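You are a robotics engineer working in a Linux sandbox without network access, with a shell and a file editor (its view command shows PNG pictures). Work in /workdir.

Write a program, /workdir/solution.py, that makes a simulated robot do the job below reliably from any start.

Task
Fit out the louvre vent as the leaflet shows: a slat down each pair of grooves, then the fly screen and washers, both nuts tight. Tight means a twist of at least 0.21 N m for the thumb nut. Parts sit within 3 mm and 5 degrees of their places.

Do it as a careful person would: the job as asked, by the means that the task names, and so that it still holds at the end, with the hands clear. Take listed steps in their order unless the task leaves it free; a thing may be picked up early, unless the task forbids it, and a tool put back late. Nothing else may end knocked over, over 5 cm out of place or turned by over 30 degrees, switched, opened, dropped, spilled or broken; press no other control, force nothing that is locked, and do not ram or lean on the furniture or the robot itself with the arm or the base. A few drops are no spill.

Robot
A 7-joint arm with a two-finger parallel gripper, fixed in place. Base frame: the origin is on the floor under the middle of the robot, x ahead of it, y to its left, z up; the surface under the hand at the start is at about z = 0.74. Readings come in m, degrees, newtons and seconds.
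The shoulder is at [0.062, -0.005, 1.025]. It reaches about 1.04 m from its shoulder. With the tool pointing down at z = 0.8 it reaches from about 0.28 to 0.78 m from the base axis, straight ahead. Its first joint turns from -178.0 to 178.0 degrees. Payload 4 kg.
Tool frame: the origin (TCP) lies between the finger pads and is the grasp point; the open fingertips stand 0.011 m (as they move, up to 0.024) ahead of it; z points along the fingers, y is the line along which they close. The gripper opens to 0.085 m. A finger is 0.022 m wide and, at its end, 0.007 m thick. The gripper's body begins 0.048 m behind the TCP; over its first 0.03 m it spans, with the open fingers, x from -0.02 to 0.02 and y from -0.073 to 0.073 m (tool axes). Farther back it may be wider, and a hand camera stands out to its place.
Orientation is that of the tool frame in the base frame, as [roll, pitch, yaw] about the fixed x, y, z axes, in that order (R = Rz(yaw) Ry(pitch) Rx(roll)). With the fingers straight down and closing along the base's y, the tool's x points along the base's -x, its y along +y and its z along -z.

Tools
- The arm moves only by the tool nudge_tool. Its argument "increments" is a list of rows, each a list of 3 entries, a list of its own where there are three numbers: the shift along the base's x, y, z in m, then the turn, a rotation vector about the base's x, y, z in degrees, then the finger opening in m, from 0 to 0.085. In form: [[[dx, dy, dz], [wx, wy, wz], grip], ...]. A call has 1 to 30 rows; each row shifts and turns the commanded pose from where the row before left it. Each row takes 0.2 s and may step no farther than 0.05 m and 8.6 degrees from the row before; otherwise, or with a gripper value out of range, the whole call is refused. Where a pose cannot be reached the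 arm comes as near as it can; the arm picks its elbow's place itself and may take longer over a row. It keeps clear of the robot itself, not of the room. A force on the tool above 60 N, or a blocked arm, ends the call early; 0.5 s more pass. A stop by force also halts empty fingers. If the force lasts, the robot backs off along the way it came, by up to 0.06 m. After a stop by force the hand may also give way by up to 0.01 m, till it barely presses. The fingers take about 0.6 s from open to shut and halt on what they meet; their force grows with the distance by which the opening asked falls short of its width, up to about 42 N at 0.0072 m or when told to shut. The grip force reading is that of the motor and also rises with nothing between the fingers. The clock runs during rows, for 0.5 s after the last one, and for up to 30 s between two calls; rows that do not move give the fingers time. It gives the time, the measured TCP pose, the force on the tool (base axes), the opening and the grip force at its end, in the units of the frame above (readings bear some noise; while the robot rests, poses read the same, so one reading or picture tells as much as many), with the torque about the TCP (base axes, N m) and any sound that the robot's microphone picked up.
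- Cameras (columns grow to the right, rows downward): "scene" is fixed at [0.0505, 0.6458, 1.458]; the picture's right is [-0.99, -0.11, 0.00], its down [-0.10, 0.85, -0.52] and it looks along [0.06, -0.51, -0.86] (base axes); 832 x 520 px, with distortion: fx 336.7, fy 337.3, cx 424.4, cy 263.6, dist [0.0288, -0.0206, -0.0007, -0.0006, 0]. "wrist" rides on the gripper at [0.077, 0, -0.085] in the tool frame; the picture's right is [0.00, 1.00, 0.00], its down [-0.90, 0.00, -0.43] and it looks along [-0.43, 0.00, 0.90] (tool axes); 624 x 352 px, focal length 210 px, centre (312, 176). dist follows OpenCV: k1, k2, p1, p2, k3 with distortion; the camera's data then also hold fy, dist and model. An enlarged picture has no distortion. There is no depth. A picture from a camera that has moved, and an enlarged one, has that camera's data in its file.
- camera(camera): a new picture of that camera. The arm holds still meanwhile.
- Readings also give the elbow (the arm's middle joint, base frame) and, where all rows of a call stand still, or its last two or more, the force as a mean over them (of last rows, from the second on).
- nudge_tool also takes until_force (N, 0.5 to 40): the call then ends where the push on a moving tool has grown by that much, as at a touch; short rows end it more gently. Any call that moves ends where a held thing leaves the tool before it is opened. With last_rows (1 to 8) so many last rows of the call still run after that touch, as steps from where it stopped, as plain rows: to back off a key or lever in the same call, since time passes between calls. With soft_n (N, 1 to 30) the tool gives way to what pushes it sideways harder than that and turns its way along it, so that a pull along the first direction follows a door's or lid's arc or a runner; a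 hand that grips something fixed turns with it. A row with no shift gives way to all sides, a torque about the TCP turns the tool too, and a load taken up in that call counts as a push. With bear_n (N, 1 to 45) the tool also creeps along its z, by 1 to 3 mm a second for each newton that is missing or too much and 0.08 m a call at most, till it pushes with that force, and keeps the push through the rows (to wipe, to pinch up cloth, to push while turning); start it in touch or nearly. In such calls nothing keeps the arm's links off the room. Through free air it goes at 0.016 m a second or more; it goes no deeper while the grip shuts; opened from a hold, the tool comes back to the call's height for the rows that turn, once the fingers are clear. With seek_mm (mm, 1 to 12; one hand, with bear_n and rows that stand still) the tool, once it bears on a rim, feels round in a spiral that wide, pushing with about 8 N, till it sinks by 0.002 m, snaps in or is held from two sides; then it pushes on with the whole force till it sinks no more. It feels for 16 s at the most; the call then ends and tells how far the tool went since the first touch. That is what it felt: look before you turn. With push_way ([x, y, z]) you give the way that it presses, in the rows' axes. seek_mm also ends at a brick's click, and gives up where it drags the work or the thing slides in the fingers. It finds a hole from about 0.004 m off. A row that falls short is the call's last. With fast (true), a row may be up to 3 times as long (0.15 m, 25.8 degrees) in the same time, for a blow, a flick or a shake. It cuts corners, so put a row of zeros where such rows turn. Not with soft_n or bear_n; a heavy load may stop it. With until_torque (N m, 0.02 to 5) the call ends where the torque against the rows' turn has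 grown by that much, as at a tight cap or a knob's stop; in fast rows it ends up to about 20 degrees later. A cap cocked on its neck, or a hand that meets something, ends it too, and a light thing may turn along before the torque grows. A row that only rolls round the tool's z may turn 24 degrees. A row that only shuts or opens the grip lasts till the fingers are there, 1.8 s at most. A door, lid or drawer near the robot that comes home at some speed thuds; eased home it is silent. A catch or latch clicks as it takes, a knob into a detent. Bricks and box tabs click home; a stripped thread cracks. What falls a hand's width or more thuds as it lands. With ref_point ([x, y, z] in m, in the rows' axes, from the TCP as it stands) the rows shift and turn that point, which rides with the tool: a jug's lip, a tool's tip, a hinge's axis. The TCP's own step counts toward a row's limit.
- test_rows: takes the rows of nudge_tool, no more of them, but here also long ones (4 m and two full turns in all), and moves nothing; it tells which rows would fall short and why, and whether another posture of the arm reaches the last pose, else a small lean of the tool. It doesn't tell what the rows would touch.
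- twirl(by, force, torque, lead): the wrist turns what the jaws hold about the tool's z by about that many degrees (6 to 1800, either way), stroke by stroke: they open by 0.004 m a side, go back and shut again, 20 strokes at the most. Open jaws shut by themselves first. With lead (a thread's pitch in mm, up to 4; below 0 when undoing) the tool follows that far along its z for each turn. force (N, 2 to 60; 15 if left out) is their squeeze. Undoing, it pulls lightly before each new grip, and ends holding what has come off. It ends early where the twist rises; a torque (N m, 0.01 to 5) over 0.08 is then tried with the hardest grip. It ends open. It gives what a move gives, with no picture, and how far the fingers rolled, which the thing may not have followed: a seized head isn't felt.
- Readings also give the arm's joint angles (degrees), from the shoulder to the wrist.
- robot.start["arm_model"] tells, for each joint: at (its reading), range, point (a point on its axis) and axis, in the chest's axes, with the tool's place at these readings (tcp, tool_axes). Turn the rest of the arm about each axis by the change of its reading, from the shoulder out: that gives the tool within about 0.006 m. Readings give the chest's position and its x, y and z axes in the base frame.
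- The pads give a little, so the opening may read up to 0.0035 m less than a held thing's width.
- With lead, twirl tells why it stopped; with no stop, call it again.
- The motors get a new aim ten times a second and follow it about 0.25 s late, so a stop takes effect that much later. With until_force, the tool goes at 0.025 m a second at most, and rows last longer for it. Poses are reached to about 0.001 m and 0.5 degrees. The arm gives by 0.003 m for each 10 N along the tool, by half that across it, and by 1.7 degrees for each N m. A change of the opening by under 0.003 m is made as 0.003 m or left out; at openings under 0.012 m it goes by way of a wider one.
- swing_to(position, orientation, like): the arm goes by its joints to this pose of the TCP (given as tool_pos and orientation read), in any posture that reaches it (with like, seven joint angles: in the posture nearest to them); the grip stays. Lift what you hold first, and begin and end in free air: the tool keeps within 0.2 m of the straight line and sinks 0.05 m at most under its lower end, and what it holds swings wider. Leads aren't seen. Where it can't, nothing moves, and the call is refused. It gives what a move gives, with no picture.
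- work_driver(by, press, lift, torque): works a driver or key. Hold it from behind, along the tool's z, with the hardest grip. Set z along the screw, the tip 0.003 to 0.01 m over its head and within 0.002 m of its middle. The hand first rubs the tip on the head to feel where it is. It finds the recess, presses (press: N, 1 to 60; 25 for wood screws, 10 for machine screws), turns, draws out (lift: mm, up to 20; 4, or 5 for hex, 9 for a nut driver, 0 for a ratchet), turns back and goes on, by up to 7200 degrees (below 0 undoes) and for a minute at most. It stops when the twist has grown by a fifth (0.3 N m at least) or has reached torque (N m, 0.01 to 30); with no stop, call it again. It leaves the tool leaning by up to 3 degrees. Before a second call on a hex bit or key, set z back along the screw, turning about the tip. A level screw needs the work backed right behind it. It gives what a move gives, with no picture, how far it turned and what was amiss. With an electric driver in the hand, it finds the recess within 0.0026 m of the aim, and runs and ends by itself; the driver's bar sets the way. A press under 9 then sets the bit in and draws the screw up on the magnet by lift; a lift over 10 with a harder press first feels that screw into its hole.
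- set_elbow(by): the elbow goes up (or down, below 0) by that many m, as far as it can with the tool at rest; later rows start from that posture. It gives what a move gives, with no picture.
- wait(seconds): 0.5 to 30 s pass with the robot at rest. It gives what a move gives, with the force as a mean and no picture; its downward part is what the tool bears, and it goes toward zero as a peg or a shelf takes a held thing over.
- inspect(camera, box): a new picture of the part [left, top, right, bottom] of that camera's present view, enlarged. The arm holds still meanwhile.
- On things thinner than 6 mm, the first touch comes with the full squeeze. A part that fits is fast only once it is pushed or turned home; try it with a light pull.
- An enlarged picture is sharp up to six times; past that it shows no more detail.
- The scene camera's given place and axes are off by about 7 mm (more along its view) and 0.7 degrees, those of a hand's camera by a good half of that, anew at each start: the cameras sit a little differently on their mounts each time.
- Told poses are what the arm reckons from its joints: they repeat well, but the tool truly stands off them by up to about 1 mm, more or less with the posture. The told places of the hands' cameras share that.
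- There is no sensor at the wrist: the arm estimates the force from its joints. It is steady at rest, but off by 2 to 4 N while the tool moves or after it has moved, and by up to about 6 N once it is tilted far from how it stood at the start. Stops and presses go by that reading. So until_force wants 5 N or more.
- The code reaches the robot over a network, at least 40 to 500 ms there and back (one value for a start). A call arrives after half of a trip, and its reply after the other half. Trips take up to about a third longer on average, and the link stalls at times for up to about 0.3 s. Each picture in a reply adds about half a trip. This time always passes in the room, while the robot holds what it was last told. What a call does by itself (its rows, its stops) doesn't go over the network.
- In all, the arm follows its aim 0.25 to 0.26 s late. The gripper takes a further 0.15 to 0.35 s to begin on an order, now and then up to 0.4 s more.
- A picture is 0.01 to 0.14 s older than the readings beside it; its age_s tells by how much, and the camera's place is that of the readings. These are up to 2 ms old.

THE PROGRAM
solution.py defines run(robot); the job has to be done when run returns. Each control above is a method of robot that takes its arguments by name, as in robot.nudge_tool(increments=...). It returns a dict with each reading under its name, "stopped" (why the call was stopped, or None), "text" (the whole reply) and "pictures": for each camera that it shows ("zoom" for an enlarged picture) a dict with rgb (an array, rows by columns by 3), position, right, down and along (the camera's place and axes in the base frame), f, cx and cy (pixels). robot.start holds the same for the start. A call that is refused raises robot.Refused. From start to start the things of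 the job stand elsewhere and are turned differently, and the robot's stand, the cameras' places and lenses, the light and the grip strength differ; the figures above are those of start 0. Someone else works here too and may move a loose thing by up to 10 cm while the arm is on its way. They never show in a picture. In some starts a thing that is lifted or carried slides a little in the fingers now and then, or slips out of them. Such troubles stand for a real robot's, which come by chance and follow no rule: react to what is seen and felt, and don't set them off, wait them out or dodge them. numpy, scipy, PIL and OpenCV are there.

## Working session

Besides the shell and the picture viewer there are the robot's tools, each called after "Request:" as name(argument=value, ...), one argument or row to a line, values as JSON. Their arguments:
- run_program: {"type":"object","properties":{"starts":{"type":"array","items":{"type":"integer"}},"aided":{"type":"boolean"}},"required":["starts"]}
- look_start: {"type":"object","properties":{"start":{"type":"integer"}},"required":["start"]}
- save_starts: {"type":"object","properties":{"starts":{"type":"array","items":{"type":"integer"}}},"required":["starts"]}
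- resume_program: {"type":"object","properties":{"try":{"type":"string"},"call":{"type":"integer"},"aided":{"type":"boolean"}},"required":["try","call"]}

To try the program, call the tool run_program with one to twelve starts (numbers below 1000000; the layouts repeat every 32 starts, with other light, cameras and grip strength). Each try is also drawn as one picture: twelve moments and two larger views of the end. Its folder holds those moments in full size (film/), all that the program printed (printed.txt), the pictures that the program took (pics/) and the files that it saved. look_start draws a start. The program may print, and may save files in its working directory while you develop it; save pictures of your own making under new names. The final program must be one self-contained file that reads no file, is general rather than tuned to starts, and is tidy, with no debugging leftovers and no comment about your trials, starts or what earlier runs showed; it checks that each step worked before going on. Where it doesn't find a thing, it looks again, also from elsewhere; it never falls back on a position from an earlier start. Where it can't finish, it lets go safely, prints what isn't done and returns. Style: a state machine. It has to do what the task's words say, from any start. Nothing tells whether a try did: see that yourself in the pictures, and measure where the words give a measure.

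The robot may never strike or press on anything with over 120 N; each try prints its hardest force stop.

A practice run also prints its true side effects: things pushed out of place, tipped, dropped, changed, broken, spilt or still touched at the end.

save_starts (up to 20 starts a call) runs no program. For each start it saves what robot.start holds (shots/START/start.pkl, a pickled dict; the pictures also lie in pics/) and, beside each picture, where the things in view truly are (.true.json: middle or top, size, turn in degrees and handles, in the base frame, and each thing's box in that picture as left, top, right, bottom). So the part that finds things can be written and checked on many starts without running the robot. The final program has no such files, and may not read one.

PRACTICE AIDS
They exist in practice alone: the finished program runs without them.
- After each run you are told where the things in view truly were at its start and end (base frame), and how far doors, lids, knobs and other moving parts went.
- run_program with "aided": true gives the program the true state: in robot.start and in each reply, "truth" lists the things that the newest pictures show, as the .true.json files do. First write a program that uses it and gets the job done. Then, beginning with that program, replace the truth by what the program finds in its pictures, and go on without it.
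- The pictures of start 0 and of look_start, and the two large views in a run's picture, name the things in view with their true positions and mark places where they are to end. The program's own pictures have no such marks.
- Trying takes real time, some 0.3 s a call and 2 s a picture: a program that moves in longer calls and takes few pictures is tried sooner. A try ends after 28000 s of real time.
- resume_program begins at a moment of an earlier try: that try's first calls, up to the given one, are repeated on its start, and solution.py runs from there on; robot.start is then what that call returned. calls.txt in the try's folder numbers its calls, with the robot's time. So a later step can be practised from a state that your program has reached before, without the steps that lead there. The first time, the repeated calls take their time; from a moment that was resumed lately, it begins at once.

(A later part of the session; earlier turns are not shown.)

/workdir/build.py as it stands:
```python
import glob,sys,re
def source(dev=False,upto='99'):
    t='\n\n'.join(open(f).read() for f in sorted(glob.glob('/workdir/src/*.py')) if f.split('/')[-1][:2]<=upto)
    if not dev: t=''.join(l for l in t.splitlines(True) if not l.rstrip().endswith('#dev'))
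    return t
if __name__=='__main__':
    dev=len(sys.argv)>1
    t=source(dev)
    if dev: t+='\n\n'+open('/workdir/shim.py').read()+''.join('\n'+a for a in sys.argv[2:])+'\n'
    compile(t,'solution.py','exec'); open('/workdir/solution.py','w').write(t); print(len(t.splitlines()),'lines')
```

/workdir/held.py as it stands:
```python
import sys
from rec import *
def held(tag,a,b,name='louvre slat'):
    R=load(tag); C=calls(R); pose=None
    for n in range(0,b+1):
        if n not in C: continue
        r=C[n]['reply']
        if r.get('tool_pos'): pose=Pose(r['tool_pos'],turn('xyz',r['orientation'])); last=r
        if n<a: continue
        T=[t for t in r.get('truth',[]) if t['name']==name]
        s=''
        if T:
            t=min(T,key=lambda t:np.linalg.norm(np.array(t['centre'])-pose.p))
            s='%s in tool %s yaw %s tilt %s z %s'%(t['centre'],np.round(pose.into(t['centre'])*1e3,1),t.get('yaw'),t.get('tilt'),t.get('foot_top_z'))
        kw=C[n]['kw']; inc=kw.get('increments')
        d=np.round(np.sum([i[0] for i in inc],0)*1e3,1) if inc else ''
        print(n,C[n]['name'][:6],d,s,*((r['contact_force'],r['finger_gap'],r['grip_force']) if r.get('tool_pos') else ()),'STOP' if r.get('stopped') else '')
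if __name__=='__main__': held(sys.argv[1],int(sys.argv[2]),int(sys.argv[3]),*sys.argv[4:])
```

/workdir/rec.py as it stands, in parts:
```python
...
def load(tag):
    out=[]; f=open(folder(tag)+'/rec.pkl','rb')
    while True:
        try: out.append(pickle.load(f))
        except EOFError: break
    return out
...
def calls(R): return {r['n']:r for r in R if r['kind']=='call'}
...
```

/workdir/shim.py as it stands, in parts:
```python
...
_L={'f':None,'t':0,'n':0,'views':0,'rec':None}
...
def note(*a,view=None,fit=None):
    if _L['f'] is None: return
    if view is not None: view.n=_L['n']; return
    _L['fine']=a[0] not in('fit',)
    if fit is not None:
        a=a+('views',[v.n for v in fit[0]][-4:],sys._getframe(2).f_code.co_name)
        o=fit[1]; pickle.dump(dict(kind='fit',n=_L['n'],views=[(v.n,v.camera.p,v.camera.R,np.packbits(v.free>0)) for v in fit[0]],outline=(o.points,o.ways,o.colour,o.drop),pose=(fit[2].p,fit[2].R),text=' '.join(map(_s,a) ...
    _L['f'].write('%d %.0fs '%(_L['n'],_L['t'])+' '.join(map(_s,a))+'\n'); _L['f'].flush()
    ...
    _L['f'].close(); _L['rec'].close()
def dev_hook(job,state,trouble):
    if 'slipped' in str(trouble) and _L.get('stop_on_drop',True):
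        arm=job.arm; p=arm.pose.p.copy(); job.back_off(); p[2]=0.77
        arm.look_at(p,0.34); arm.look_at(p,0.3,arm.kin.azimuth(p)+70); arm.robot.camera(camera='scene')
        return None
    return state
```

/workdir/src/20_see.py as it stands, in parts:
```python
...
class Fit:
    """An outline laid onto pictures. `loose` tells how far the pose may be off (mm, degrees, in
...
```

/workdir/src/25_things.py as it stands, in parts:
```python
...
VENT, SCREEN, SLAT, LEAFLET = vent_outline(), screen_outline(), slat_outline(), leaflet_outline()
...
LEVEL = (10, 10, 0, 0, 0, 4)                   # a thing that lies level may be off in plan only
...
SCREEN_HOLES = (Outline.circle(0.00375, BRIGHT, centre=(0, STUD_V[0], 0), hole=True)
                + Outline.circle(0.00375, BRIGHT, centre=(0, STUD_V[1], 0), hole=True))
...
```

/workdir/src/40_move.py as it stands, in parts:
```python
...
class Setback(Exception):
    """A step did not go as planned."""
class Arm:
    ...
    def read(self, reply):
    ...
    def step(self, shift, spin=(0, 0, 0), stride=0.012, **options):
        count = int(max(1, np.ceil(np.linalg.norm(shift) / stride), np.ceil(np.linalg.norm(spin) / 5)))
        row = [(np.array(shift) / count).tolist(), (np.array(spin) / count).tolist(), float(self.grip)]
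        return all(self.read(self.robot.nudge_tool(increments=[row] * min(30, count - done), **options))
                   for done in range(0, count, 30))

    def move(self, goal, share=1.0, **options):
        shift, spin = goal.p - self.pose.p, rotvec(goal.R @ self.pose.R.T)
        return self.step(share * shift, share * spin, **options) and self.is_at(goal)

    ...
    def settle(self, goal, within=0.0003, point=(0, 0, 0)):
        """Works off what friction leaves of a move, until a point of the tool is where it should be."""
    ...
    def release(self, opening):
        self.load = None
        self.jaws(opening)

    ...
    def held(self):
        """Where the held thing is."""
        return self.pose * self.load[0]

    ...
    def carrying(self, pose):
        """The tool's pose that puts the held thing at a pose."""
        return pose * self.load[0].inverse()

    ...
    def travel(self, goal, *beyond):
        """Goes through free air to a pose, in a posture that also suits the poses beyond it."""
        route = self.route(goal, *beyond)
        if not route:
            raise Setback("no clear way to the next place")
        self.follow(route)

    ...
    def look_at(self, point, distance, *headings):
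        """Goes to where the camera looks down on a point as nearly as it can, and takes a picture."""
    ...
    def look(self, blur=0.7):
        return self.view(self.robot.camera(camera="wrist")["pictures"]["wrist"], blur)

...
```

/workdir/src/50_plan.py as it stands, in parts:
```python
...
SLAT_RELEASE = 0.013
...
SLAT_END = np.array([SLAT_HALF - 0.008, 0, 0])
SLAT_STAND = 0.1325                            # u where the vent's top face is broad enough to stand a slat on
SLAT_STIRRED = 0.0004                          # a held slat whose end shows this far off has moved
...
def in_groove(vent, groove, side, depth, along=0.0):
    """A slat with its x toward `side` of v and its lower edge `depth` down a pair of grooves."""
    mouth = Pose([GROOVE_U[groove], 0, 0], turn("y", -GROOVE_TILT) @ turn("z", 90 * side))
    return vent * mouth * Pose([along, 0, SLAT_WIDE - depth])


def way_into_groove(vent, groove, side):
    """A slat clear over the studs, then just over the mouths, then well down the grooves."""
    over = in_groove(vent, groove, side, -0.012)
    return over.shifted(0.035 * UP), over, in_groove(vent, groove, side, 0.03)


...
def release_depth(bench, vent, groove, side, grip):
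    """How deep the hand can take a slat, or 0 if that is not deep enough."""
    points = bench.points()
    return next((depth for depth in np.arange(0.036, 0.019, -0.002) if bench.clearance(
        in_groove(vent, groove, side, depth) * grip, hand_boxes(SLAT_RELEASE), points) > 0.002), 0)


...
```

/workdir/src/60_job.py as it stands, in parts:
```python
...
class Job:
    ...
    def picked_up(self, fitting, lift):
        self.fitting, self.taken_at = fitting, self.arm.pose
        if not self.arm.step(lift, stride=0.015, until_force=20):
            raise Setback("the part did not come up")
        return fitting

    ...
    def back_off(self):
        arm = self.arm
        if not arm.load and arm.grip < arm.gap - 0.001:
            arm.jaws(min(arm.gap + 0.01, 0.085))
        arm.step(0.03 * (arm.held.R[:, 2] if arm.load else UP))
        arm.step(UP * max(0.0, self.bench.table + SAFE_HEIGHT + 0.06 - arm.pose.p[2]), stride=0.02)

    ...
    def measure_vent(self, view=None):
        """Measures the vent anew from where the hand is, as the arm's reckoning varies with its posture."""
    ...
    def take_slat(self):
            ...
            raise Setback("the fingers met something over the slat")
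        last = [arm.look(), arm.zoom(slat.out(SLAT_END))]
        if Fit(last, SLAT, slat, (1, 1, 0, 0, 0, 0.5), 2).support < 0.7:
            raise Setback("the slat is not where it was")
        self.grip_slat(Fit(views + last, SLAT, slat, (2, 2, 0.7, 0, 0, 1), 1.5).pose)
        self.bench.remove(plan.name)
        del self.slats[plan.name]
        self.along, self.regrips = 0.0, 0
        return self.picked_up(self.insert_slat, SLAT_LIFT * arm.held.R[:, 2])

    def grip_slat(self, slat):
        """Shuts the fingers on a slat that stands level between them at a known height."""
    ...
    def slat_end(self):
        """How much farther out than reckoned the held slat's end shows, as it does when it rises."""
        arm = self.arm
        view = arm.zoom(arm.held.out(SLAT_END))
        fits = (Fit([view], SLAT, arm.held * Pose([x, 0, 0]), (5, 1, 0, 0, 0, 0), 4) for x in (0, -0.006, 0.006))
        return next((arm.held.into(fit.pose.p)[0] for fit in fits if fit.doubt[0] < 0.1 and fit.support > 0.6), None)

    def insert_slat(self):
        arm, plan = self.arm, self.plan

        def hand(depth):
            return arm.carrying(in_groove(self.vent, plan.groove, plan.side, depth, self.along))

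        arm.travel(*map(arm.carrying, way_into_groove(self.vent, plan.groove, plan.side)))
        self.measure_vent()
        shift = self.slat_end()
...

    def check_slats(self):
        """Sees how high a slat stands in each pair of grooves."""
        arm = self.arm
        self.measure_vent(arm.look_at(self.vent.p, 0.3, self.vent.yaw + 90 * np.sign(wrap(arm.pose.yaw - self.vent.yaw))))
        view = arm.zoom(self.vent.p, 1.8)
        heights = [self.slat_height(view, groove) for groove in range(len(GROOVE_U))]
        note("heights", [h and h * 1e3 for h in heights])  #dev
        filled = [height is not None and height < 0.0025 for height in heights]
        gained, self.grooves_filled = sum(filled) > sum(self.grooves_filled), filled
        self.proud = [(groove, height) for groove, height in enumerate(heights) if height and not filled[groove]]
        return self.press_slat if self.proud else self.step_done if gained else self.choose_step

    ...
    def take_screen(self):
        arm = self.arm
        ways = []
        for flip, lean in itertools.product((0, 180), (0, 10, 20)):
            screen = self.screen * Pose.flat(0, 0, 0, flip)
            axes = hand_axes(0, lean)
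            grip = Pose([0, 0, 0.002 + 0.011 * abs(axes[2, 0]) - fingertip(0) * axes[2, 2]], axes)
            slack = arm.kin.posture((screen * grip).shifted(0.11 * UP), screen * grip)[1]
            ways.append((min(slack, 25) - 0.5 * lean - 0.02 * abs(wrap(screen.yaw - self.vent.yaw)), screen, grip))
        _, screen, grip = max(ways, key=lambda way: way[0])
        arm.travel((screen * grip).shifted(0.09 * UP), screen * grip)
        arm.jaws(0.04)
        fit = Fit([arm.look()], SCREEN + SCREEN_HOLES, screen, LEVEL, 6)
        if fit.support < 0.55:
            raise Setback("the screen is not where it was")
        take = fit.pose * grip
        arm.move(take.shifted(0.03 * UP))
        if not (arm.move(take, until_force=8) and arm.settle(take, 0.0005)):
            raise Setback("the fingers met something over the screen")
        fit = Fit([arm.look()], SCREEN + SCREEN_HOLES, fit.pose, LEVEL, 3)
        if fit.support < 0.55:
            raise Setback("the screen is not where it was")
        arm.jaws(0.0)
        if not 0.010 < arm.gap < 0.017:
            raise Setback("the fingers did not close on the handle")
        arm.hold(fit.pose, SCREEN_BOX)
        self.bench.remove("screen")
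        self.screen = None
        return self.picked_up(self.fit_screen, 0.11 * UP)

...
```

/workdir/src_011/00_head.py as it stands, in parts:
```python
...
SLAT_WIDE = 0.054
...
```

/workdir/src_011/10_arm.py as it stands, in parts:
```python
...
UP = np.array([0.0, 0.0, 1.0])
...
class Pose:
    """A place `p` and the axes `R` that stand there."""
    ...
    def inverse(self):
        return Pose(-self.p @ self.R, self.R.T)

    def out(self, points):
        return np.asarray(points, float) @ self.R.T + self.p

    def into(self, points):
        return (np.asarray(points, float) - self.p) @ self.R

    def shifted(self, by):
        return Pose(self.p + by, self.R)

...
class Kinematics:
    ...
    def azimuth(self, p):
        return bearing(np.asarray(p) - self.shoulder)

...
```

View /workdir/v1.png

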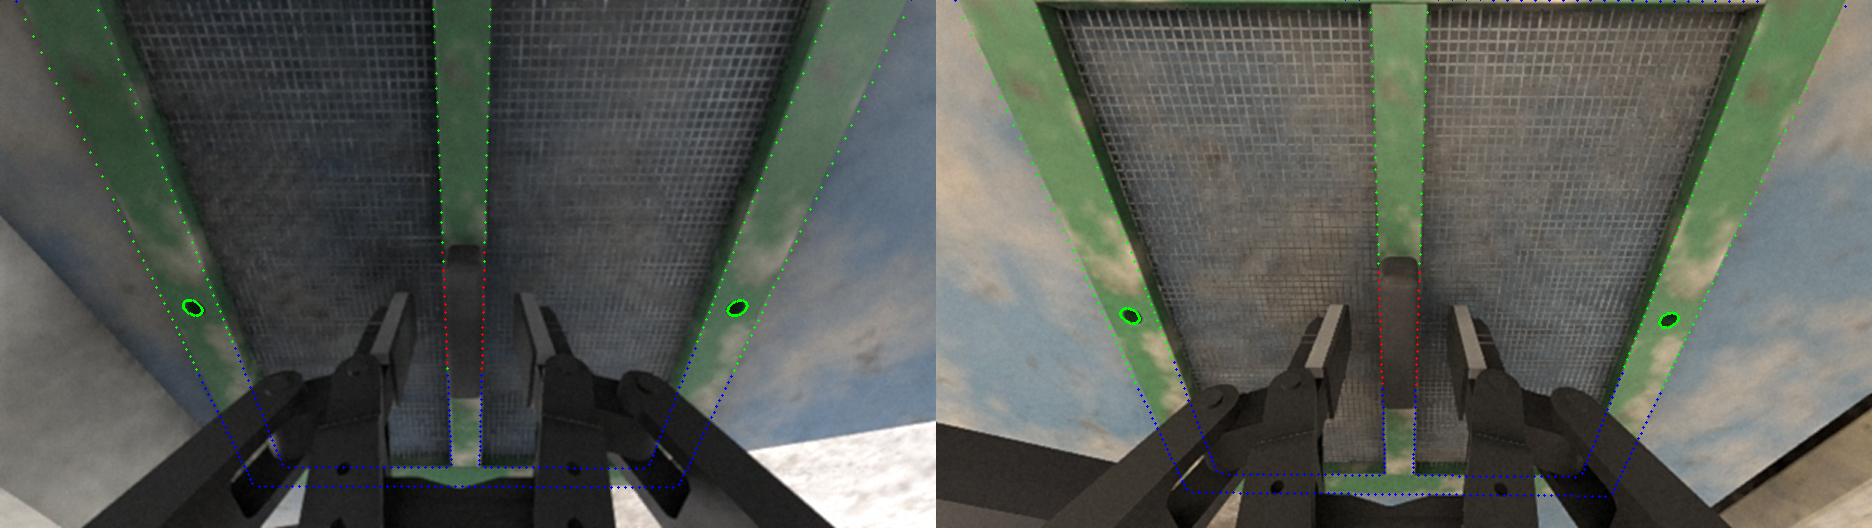

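```bash
cd /workdir && cat > stops.py <<'E'
import sys,glob,re
from rec import *
for d in sorted(glob.glob('runs/%s_*'%sys.argv[1])):
    tag=d.split('/')[1]; R=load(tag); C=calls(R); states={}
    for l in open(d+'/log.txt'):
        if ' STATE ' in l: states[int(l.split()[0])]=l.split()[-1]
    last=None
    for n in sorted(C):
        r=C[n]['reply']
        if not r.get('tool_pos'): continue
        if r.get('stopped') and C[n]['name']=='nudge_tool' and 'left' not in r['stopped']:
            inc=C[n]['kw']['increments']; st=states[max(k for k in states if k<n)]
            print(tag[4:],n,st,'lim',C[n]['kw'].get('until_force'),'asked',np.round(np.sum([i[0] for i in inc],0)*1e3).astype(int),'went',np.round((np.array(r['tool_pos'])-last['tool_pos'])*1e3).astype(int),'dF',np.round(np.array(r['contact_force'])-last['contact_force']).astype(int))
        last=r
E
python stops.py 013 | cut -c1-150 | head -60; cat runs/013_*/log.txt | grep -E ' (slat shift|enter 0.0000 0.0080)' | awk '{if($3=="slat")printf "s%s ",$5; else printf "r%s ",$9}' | fold -w 200
```

```text
start11 420 fit_ring lim 6 asked [  0   1 -11] went [-1  1 -6] dF [0 1 0]
start11 432 fit_ring lim 6 asked [  0   0 -11] went [-1  0 -6] dF [ 1 -2  0]
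start11 476 fit_ring lim 6 asked [  0   0 -10] went [  0   0 -11] dF [ 1  3 -2]
start11 523 fit_ring lim 6 asked [ 0  0 -2] went [ 0  0 -2] dF [0 0 0]
start12 97 square_slat lim 15 asked [  0   0 -16] went [ 1  0 -3] dF [-1  0  0]
start13 491 fit_ring lim 6 asked [ 0  0 -1] went [ 0  0 -2] dF [0 0 1]
start13 536 fit_ring lim 6 asked [  0   1 -11] went [ -1   1 -11] dF [1 0 1]
start14 360 fit_ring lim 6 asked [  1   0 -11] went [ 1  0 -6] dF [1 0 0]
start14 372 fit_ring lim 6 asked [  1   0 -10] went [ 2  0 -5] dF [-1  0 -2]
start15 448 fit_ring lim 6 asked [ 0  0 -9] went [ 1  0 -4] dF [0 0 1]
start15 460 fit_ring lim 6 asked [  0  -1 -10] went [ 0 -1 -5] dF [1 0 0]
start15 501 fit_ring lim 6 asked [  0   0 -10] went [  0   0 -12] dF [-1  0 -1]
start3 457 fit_ring lim 6 asked [  0   0 -10] went [  0  -1 -11] dF [-1  2  1]
start3 508 fit_ring lim 6 asked [ 0  0 -1] went [-1  0 -1] dF [0 0 1]
start4 236 give_up lim 8 asked [   0    1 -100] went [ -1   3 -80] dF [2 1 2]
start5 126 square_slat lim 15 asked [  1   1 -15] went [ 2  1 -6] dF [ 0 -1  1]
start8 149 insert_slat lim 12 asked [  8   0 -11] went [ 4  1 -3] dF [-1  0  2]
s-0.1696 r-0.1777 s0.3377 r0.3189 s0.2640 r0.2417 s0.3015 r0.2824 s0.0902 r0.0718 s-0.2780 r-0.2955 s0.1412 r2.53 s-1.74 s0.2291 s0.0351 r-0.0201 s0.3687 r0.3786 s-0.2481 r-0.2850 s0.2596 r0.2194 s-0.
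0592 r-0.0934 s-0.6869 s0.2007 r0.1460 s0.0360 r-0.0246 s0.0663 r0.0521 s0.3817 r0.3740 s-0.3033 r-0.3136 s0.1548 r0.0892 s0.1271 r0.1043 s0.2512 r0.1303 s-0.1674 r-0.1863 s0.1079 r0.0870 s0.2663 r0.2
302 s0.0766 r0.0713 s0.0931 r0.0849 s0.1793 r0.1810 s0.0107 r0.0093 s-0.1039 r-0.1148 s-0.0130 r-0.0397 s-0.1809 r-0.1940 s0.3118 r0.2905 s-0.0880 r-0.1061 s-0.1154 r-0.1189 s0.3638 r2.68 s2.52 s2.31 
s2.09 s1.88 s1.70 s1.48 s1.27 s1.07 s-0.7628 s0.3180 r1.88 s-2.06 s-1.32 s-2.06 s-2.07 s0.3145 r7.78 s0.2062 s0.2327 r0.1711 s0.7257 s0.4233 s0.2082 r7.93 s7.61 s7.29 s7.06 s6.78 s6.48 s6.23 s0.3440 r
0.2825 s0.2168 r0.1876 s0.0172 r0.0657 s-0.0948 r-0.0946 s0.0809 r0.0193 s-0.1126 r-0.1292 s0.2807 r0.2079 s-1.60 s0.1008 r0.0405 s-0.3110 r-0.3613 s0.3229 r0.3448 s0.0223 r-0.0048 s0.1311 r0.0752 s0.
0438 r-0.0026 s0.0992 r0.0323 s-0.1004 r-0.0996 
```

```bash
cd /workdir && python held.py 013_start4 96 117 | cut -c1-150; grep -E '^(9[0-9]|10[0-9]|11[0-6]) ' runs/013_start4/log.txt | grep ' fit ' | cut -c1-170; grep -E 'plan|enter|shift' runs/013_start6/log.txt | head -20
```

```text
96 camera  [0.434, 0.35, 0.775] in tool [-21.5  -0.2  31. ] yaw -89.0 tilt 0 z [0.748, 0.802] 
97 inspec  [0.434, 0.35, 0.775] in tool [-21.5  -0.2  31. ] yaw -89.0 tilt 0 z [0.748, 0.802] 
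98 nudge_ [0. 0. 0.] [0.434, 0.35, 0.775] in tool [-21.4  -0.3  30.6] yaw -89.0 tilt 0 z [0.748, 0.802] [0.2, 0.6, -0.8] 0.006 38.4 
99 wait  [0.434, 0.35, 0.775] in tool [-21.4  -0.2  30.6] yaw -89.0 tilt 0 z [0.748, 0.802] [0.4, 0.9, -0.9] 0.006 39.3 
100 inspec  [0.434, 0.35, 0.775] in tool [-21.4  -0.2  30.6] yaw -89.0 tilt 0 z [0.748, 0.802] 
101 nudge_ [-0. -0. 80.] [0.434, 0.35, 0.855] in tool [-21.3  -0.1  30.9] yaw -89.0 tilt 0 z [0.828, 0.882] [0.8, 1.2, -0.5] 0.006 38.7 
102 swing_  [0.361, 0.171, 0.927] in tool [-21.3   0.3  30.9] yaw -7.0 tilt 16 z [0.9, 0.954] [-1.7, 2.1, 0.2] 0.006 38.7 
103 swing_  [0.404, 0.054, 0.932] in tool [-21.9  -0.2  31.6] yaw 85.0 tilt 34 z [0.908, 0.957] [0.8, -0.6, -1.1] 0.006 38.6 
104 swing_  [0.409, 0.049, 0.863] in tool [-21.7  -0.4  30.7] yaw 90.0 tilt 35 z [0.838, 0.887] [2.2, 1.1, -1.2] 0.006 39.1 
105 camera  [0.409, 0.048, 0.863] in tool [-20.8  -0.4  31.2] yaw 90.0 tilt 35 z [0.838, 0.887] 
106 inspec  [0.409, 0.048, 0.862] in tool [-21.3   0.2  31.9] yaw 90.0 tilt 35 z [0.838, 0.887] 
107 nudge_ [ -0.    1.4 -34.9] [0.408, 0.049, 0.828] in tool [-21.3   0.4  30.4] yaw 90.0 tilt 35 z [0.804, 0.852] [3.5, 1.3, -0.2] 0.006 38.5 
108 camera  [0.408, 0.049, 0.828] in tool [-21.3   0.4  30.4] yaw 90.0 tilt 35 z [0.804, 0.852] 
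109 nudge_ [ 4.2  0.6 -6.2] [0.413, 0.05, 0.822] in tool [-21.   -0.1  30.4] yaw 90.0 tilt 35 z [0.797, 0.846] [2.0, 0.8, -1.2] 0.006 38.7 
110 nudge_ [-0.3 -0.4  0. ] [0.413, 0.05, 0.821] in tool [-21.7   0.1  31.1] yaw 90.0 tilt 35 z [0.797, 0.846] [2.2, 0.4, -1.8] 0.006 38.6 
111 nudge_ [ 0.1 -0.3  0.2] [0.413, 0.05, 0.822] in tool [-21.4  -0.1  31. ] yaw 90.0 tilt 35 z [0.798, 0.846] [1.7, 1.2, -1.9] 0.006 38.7 
112 nudge_ [ 0.1 -0.3 -0.2] [0.413, 0.049, 0.821] in tool [-22.1   0.1  31.3] yaw 90.0 tilt 35 z [0.797, 0.846] [1.3, 1.2, -1.8] 0.006 39.0 
113 nudge_ [ 0.1  0.6 -0. ] [0.413, 0.05, 0.821] in tool [-21.5   0.5  31.1] yaw 90.0 tilt 35 z [0.797, 0.845] [2.2, 1.4, -1.0] 0.006 38.8 
114 nudge_ [-0.2 -0.4  0.1] [0.413, 0.05, 0.822] in tool [-21.5  -0.   30.4] yaw 90.0 tilt 35 z [0.798, 0.845] [1.9, 1.3, -0.5] 0.006 38.9 
115 nudge_ [  7.3  -0.1 -10.7] [0.42, 0.048, 0.813] in tool [-21.   -0.1  31.5] yaw 89.0 tilt 37 z [0.784, 0.842] [0.0, 0.9, 6.5] 0.006 38.8 
116 inspec  [0.42, 0.048, 0.813] in tool [-21.   -0.1  31.5] yaw 89.0 tilt 37 z [0.784, 0.842] 
117 nudge_ [-18.    1.1  25.3] [0.402, 0.05, 0.836] in tool [-20.8  -0.7  31.9] yaw 89.0 tilt 35 z [0.811, 0.861] [1.6, 1.1, -1.4] 0.006 39.4 
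91 170s fit [-0.33 -1.01 0.00 0.00 0.00 0.56] sup 1.00 28 doubt [0.26 1.51 0.00 0.00 0.00 1.04] views (91) take_slat
92 170s fit [-0.11 -0.14 0.00 0.00 0.00 0.17] sup 1.00 52 doubt [0.04 0.40 0.00 0.00 0.00 0.26] views (91 92) take_slat
97 175s fit [-0.58 -0.22 0.00 0.00 0.00 0.06] sup 1.00 90 doubt [0.04 0.14 0.00 0.00 0.00 0.10] views (96 97) take_slat
97 175s fit [0.01 -0.26 -0.83 0.00 0.00 0.10] sup 1.00 142 doubt [0.04 0.13 0.08 0.00 0.00 0.09] views (91 92 96 97) take_slat
100 178s fit [-0.29 -0.18 0.00 0.00 0.00 0.00] sup 1.00 24 doubt [0.04 0.03 0.00 0.00 0.00 0.00] views (100) <genexpr>
105 191s fit [0.18 0.16 -0.06 0.00 0.00 -0.04] sup 0.94 227 doubt [0.19 0.21 0.25 0.00 0.00 0.09] views (105) measure_vent
106 191s fit [0.36 -0.26 0.00 0.00 0.00 0.00] sup 1.00 24 doubt [0.04 0.03 0.00 0.00 0.00 0.00] views (106) <genexpr>
108 194s fit [0.16 0.27 -0.24 0.00 0.00 0.06] sup 0.96 242 doubt [0.16 0.20 0.20 0.00 0.00 0.08] views (108) measure_vent
116 200s fit [2.68 0.50 0.00 0.00 0.00 0.00] sup 1.00 24 doubt [0.04 0.04 0.00 0.00 0.00 0.00] views (116) <genexpr>
37 82s plan 0 slat 3 -1 0.0260 (50 0.0400 16.00 16 118.25)
59 126s slat shift 0.3145
70 135s enter 0.0000 0.0080 at 7.02 rise 7.78 [-2.60 -0.8000 2.10]
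91 159s slat shift 0.2062
98 165s enter -0.7000 0.0080 at 7.47 rise 0.2026 [-1.40 0.1000 0.2000]
100 167s enter -0.7000 0.0260 at 25.90 rise 0.2063 [-2.30 -1.30 -0.1000]
112 192s plan 1 slat 4 -1 0.0340 (45 0.0400 13.19 16 124.85)
139 235s slat shift 0.2327
150 244s enter 0.0000 0.0080 at 8.05 rise 0.1711 [-4.00 -0.1000 0.2000]
152 246s enter 0.0000 0.0340 at 33.72 rise 0.0770 [-2.50 -1.40 0.9000]
163 270s plan 2 slat 0 -1 0.0340 (45 0.0400 16.00 14.02 141.46)
187 311s slat shift 0.7257
201 341s slat shift 0.4233
215 371s slat shift 0.2082
226 380s enter 0.0000 0.0080 at 7.24 rise 7.93 [-0.5000 -0.2000 2.40]
242 412s slat shift 7.61
256 442s slat shift 7.29
256 442s SETBACK the slat does not enter its grooves
270 471s slat shift 7.06
284 501s slat shift 6.78
```

```bash
cd /workdir && python - <<'E'
p='src/60_job.py'; t=open(p).read()
a=t.index("    def insert_slat(self):"); b=t.index("    def check_slats(self):")
t=t[:a]+'''    def carry_slat(self):
        arm, plan = self.arm, self.plan
        arm.travel(*map(arm.carrying, way_into_groove(self.vent, plan.groove, plan.side)))
        self.measure_vent()
        shift = self.slat_end()
        note("slat shift", shift and shift * 1e3)  #dev
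        return self.square_slat if shift is None or abs(shift) > SLAT_STIRRED else self.insert_slat

    def insert_slat(self):
        arm, plan = self.arm, self.plan

        def hand(depth):
            return arm.carrying(in_groove(self.vent, plan.groove, plan.side, depth, self.along))

        arm.move(hand(-0.012), until_force=10)
        self.measure_vent()
        arm.move(hand(-0.005), until_force=10)
        arm.settle(hand(-0.005), point=arm.load[0].out([0, 0, -SLAT_WIDE]))
        deepest = release_depth(self.bench, self.vent, plan.groove, plan.side, arm.load[0].inverse())
        for depth, stirred in ((0.008, SLAT_STIRRED), (max(deepest, 0.02), 2 * SLAT_STIRRED)):
            arm.move(hand(depth), until_force=12)
            reached = -in_groove(self.vent, plan.groove, plan.side, 0).into(arm.held.p)[2]
            rise = self.slat_end()
            note("enter", self.along * 1e3, depth, "at", reached * 1e3, "rise", rise and rise * 1e3, arm.force)  #dev
            if rise is None or abs(rise) > stirred or reached < 0.6 * depth:
                if rise and abs(rise) > stirred:       # the end that lands on the vent's face tips up
                    self.along = np.clip(self.along - 0.0007 * np.sign(rise), -0.002, 0.002)
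                arm.move(hand(-0.022))
                return self.square_slat
        away = hand(-0.012)
        arm.release(SLAT_RELEASE)
        arm.move(away)
        arm.step(0.03 * UP)
        return self.check_slats

    def square_slat(self):
        """A slat that has shifted in the fingers is set on the flats beside its grooves and gripped anew."""
        arm, plan = self.arm, self.plan
        foot = in_groove(self.vent.shifted(SLAT_STAND * self.vent.R[:, 0]), plan.groove, plan.side, -0.0021)

        def hand(height):
            return foot * Pose(height * UP) * plan.grip

        self.regrips += 1
        if self.regrips % 6 == 0:
            raise Setback("the slat does not enter its grooves")
        arm.move(hand(0.02), until_force=10)
        arm.move(hand(0), stride=0.003, until_force=9)
        arm.release(SLAT_RELEASE)
        arm.move(hand(0), 0.7, until_force=10)
        if not arm.settle(hand(0), 0.0005):
            raise Setback("the fingers met something over the slat")
        self.grip_slat(foot)
        arm.move(hand(0.01))
        return self.insert_slat

'''+t[b:]
t=t.replace("self.picked_up(self.insert_slat,","self.picked_up(self.carry_slat,")
t=t.replace("fit = Fit([arm.look()], SCREEN + SCREEN_HOLES, screen, LEVEL, 6)","fit = Fit([arm.look()], SCREEN + SCREEN_HOLES, screen, (10, 10, 2, 1, 1, 4), 6)")
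t=t.replace("fit = Fit([arm.look()], SCREEN + SCREEN_HOLES, fit.pose, LEVEL, 3)","fit = Fit([arm.look()], SCREEN + SCREEN_HOLES, fit.pose, (3, 3, 2, 1, 1, 2), 3)")
open(p,'w').write(t)
p='src/50_plan.py'; t=open(p).read()
t=t.replace("SLAT_STAND = 0.1325                            # u where the vent's top face is broad enough to stand a slat on","SLAT_STAND = 0.017                             # from a groove's mouth to the middle of the flat beside it")
open(p,'w').write(t)
p='shim.py'; t=open(p).read()
a=t.index("def dev_hook")
t=t[:a]+'''def dev_hook(job,state,trouble):
    if 'slipped' in str(trouble):
        arm=job.arm; p=arm.pose.p.copy(); note('DROP at',p,'lifted',p-job.taken_at.p,job.fitting.__name__)
        if _L.get('look_on_drop',True):
            job.back_off(); p[2]=0.77
            for h in (0,70,-70):
                try: arm.look_at(p,0.3,arm.kin.azimuth(p)+h)
                except Setback: pass
            arm.robot.camera(camera='scene')
        if _L.get('stop_on_drop',False): return None
    return state
'''
open(p,'w').write(t)
E
python build.py dev
```

```text
1543 lines
```

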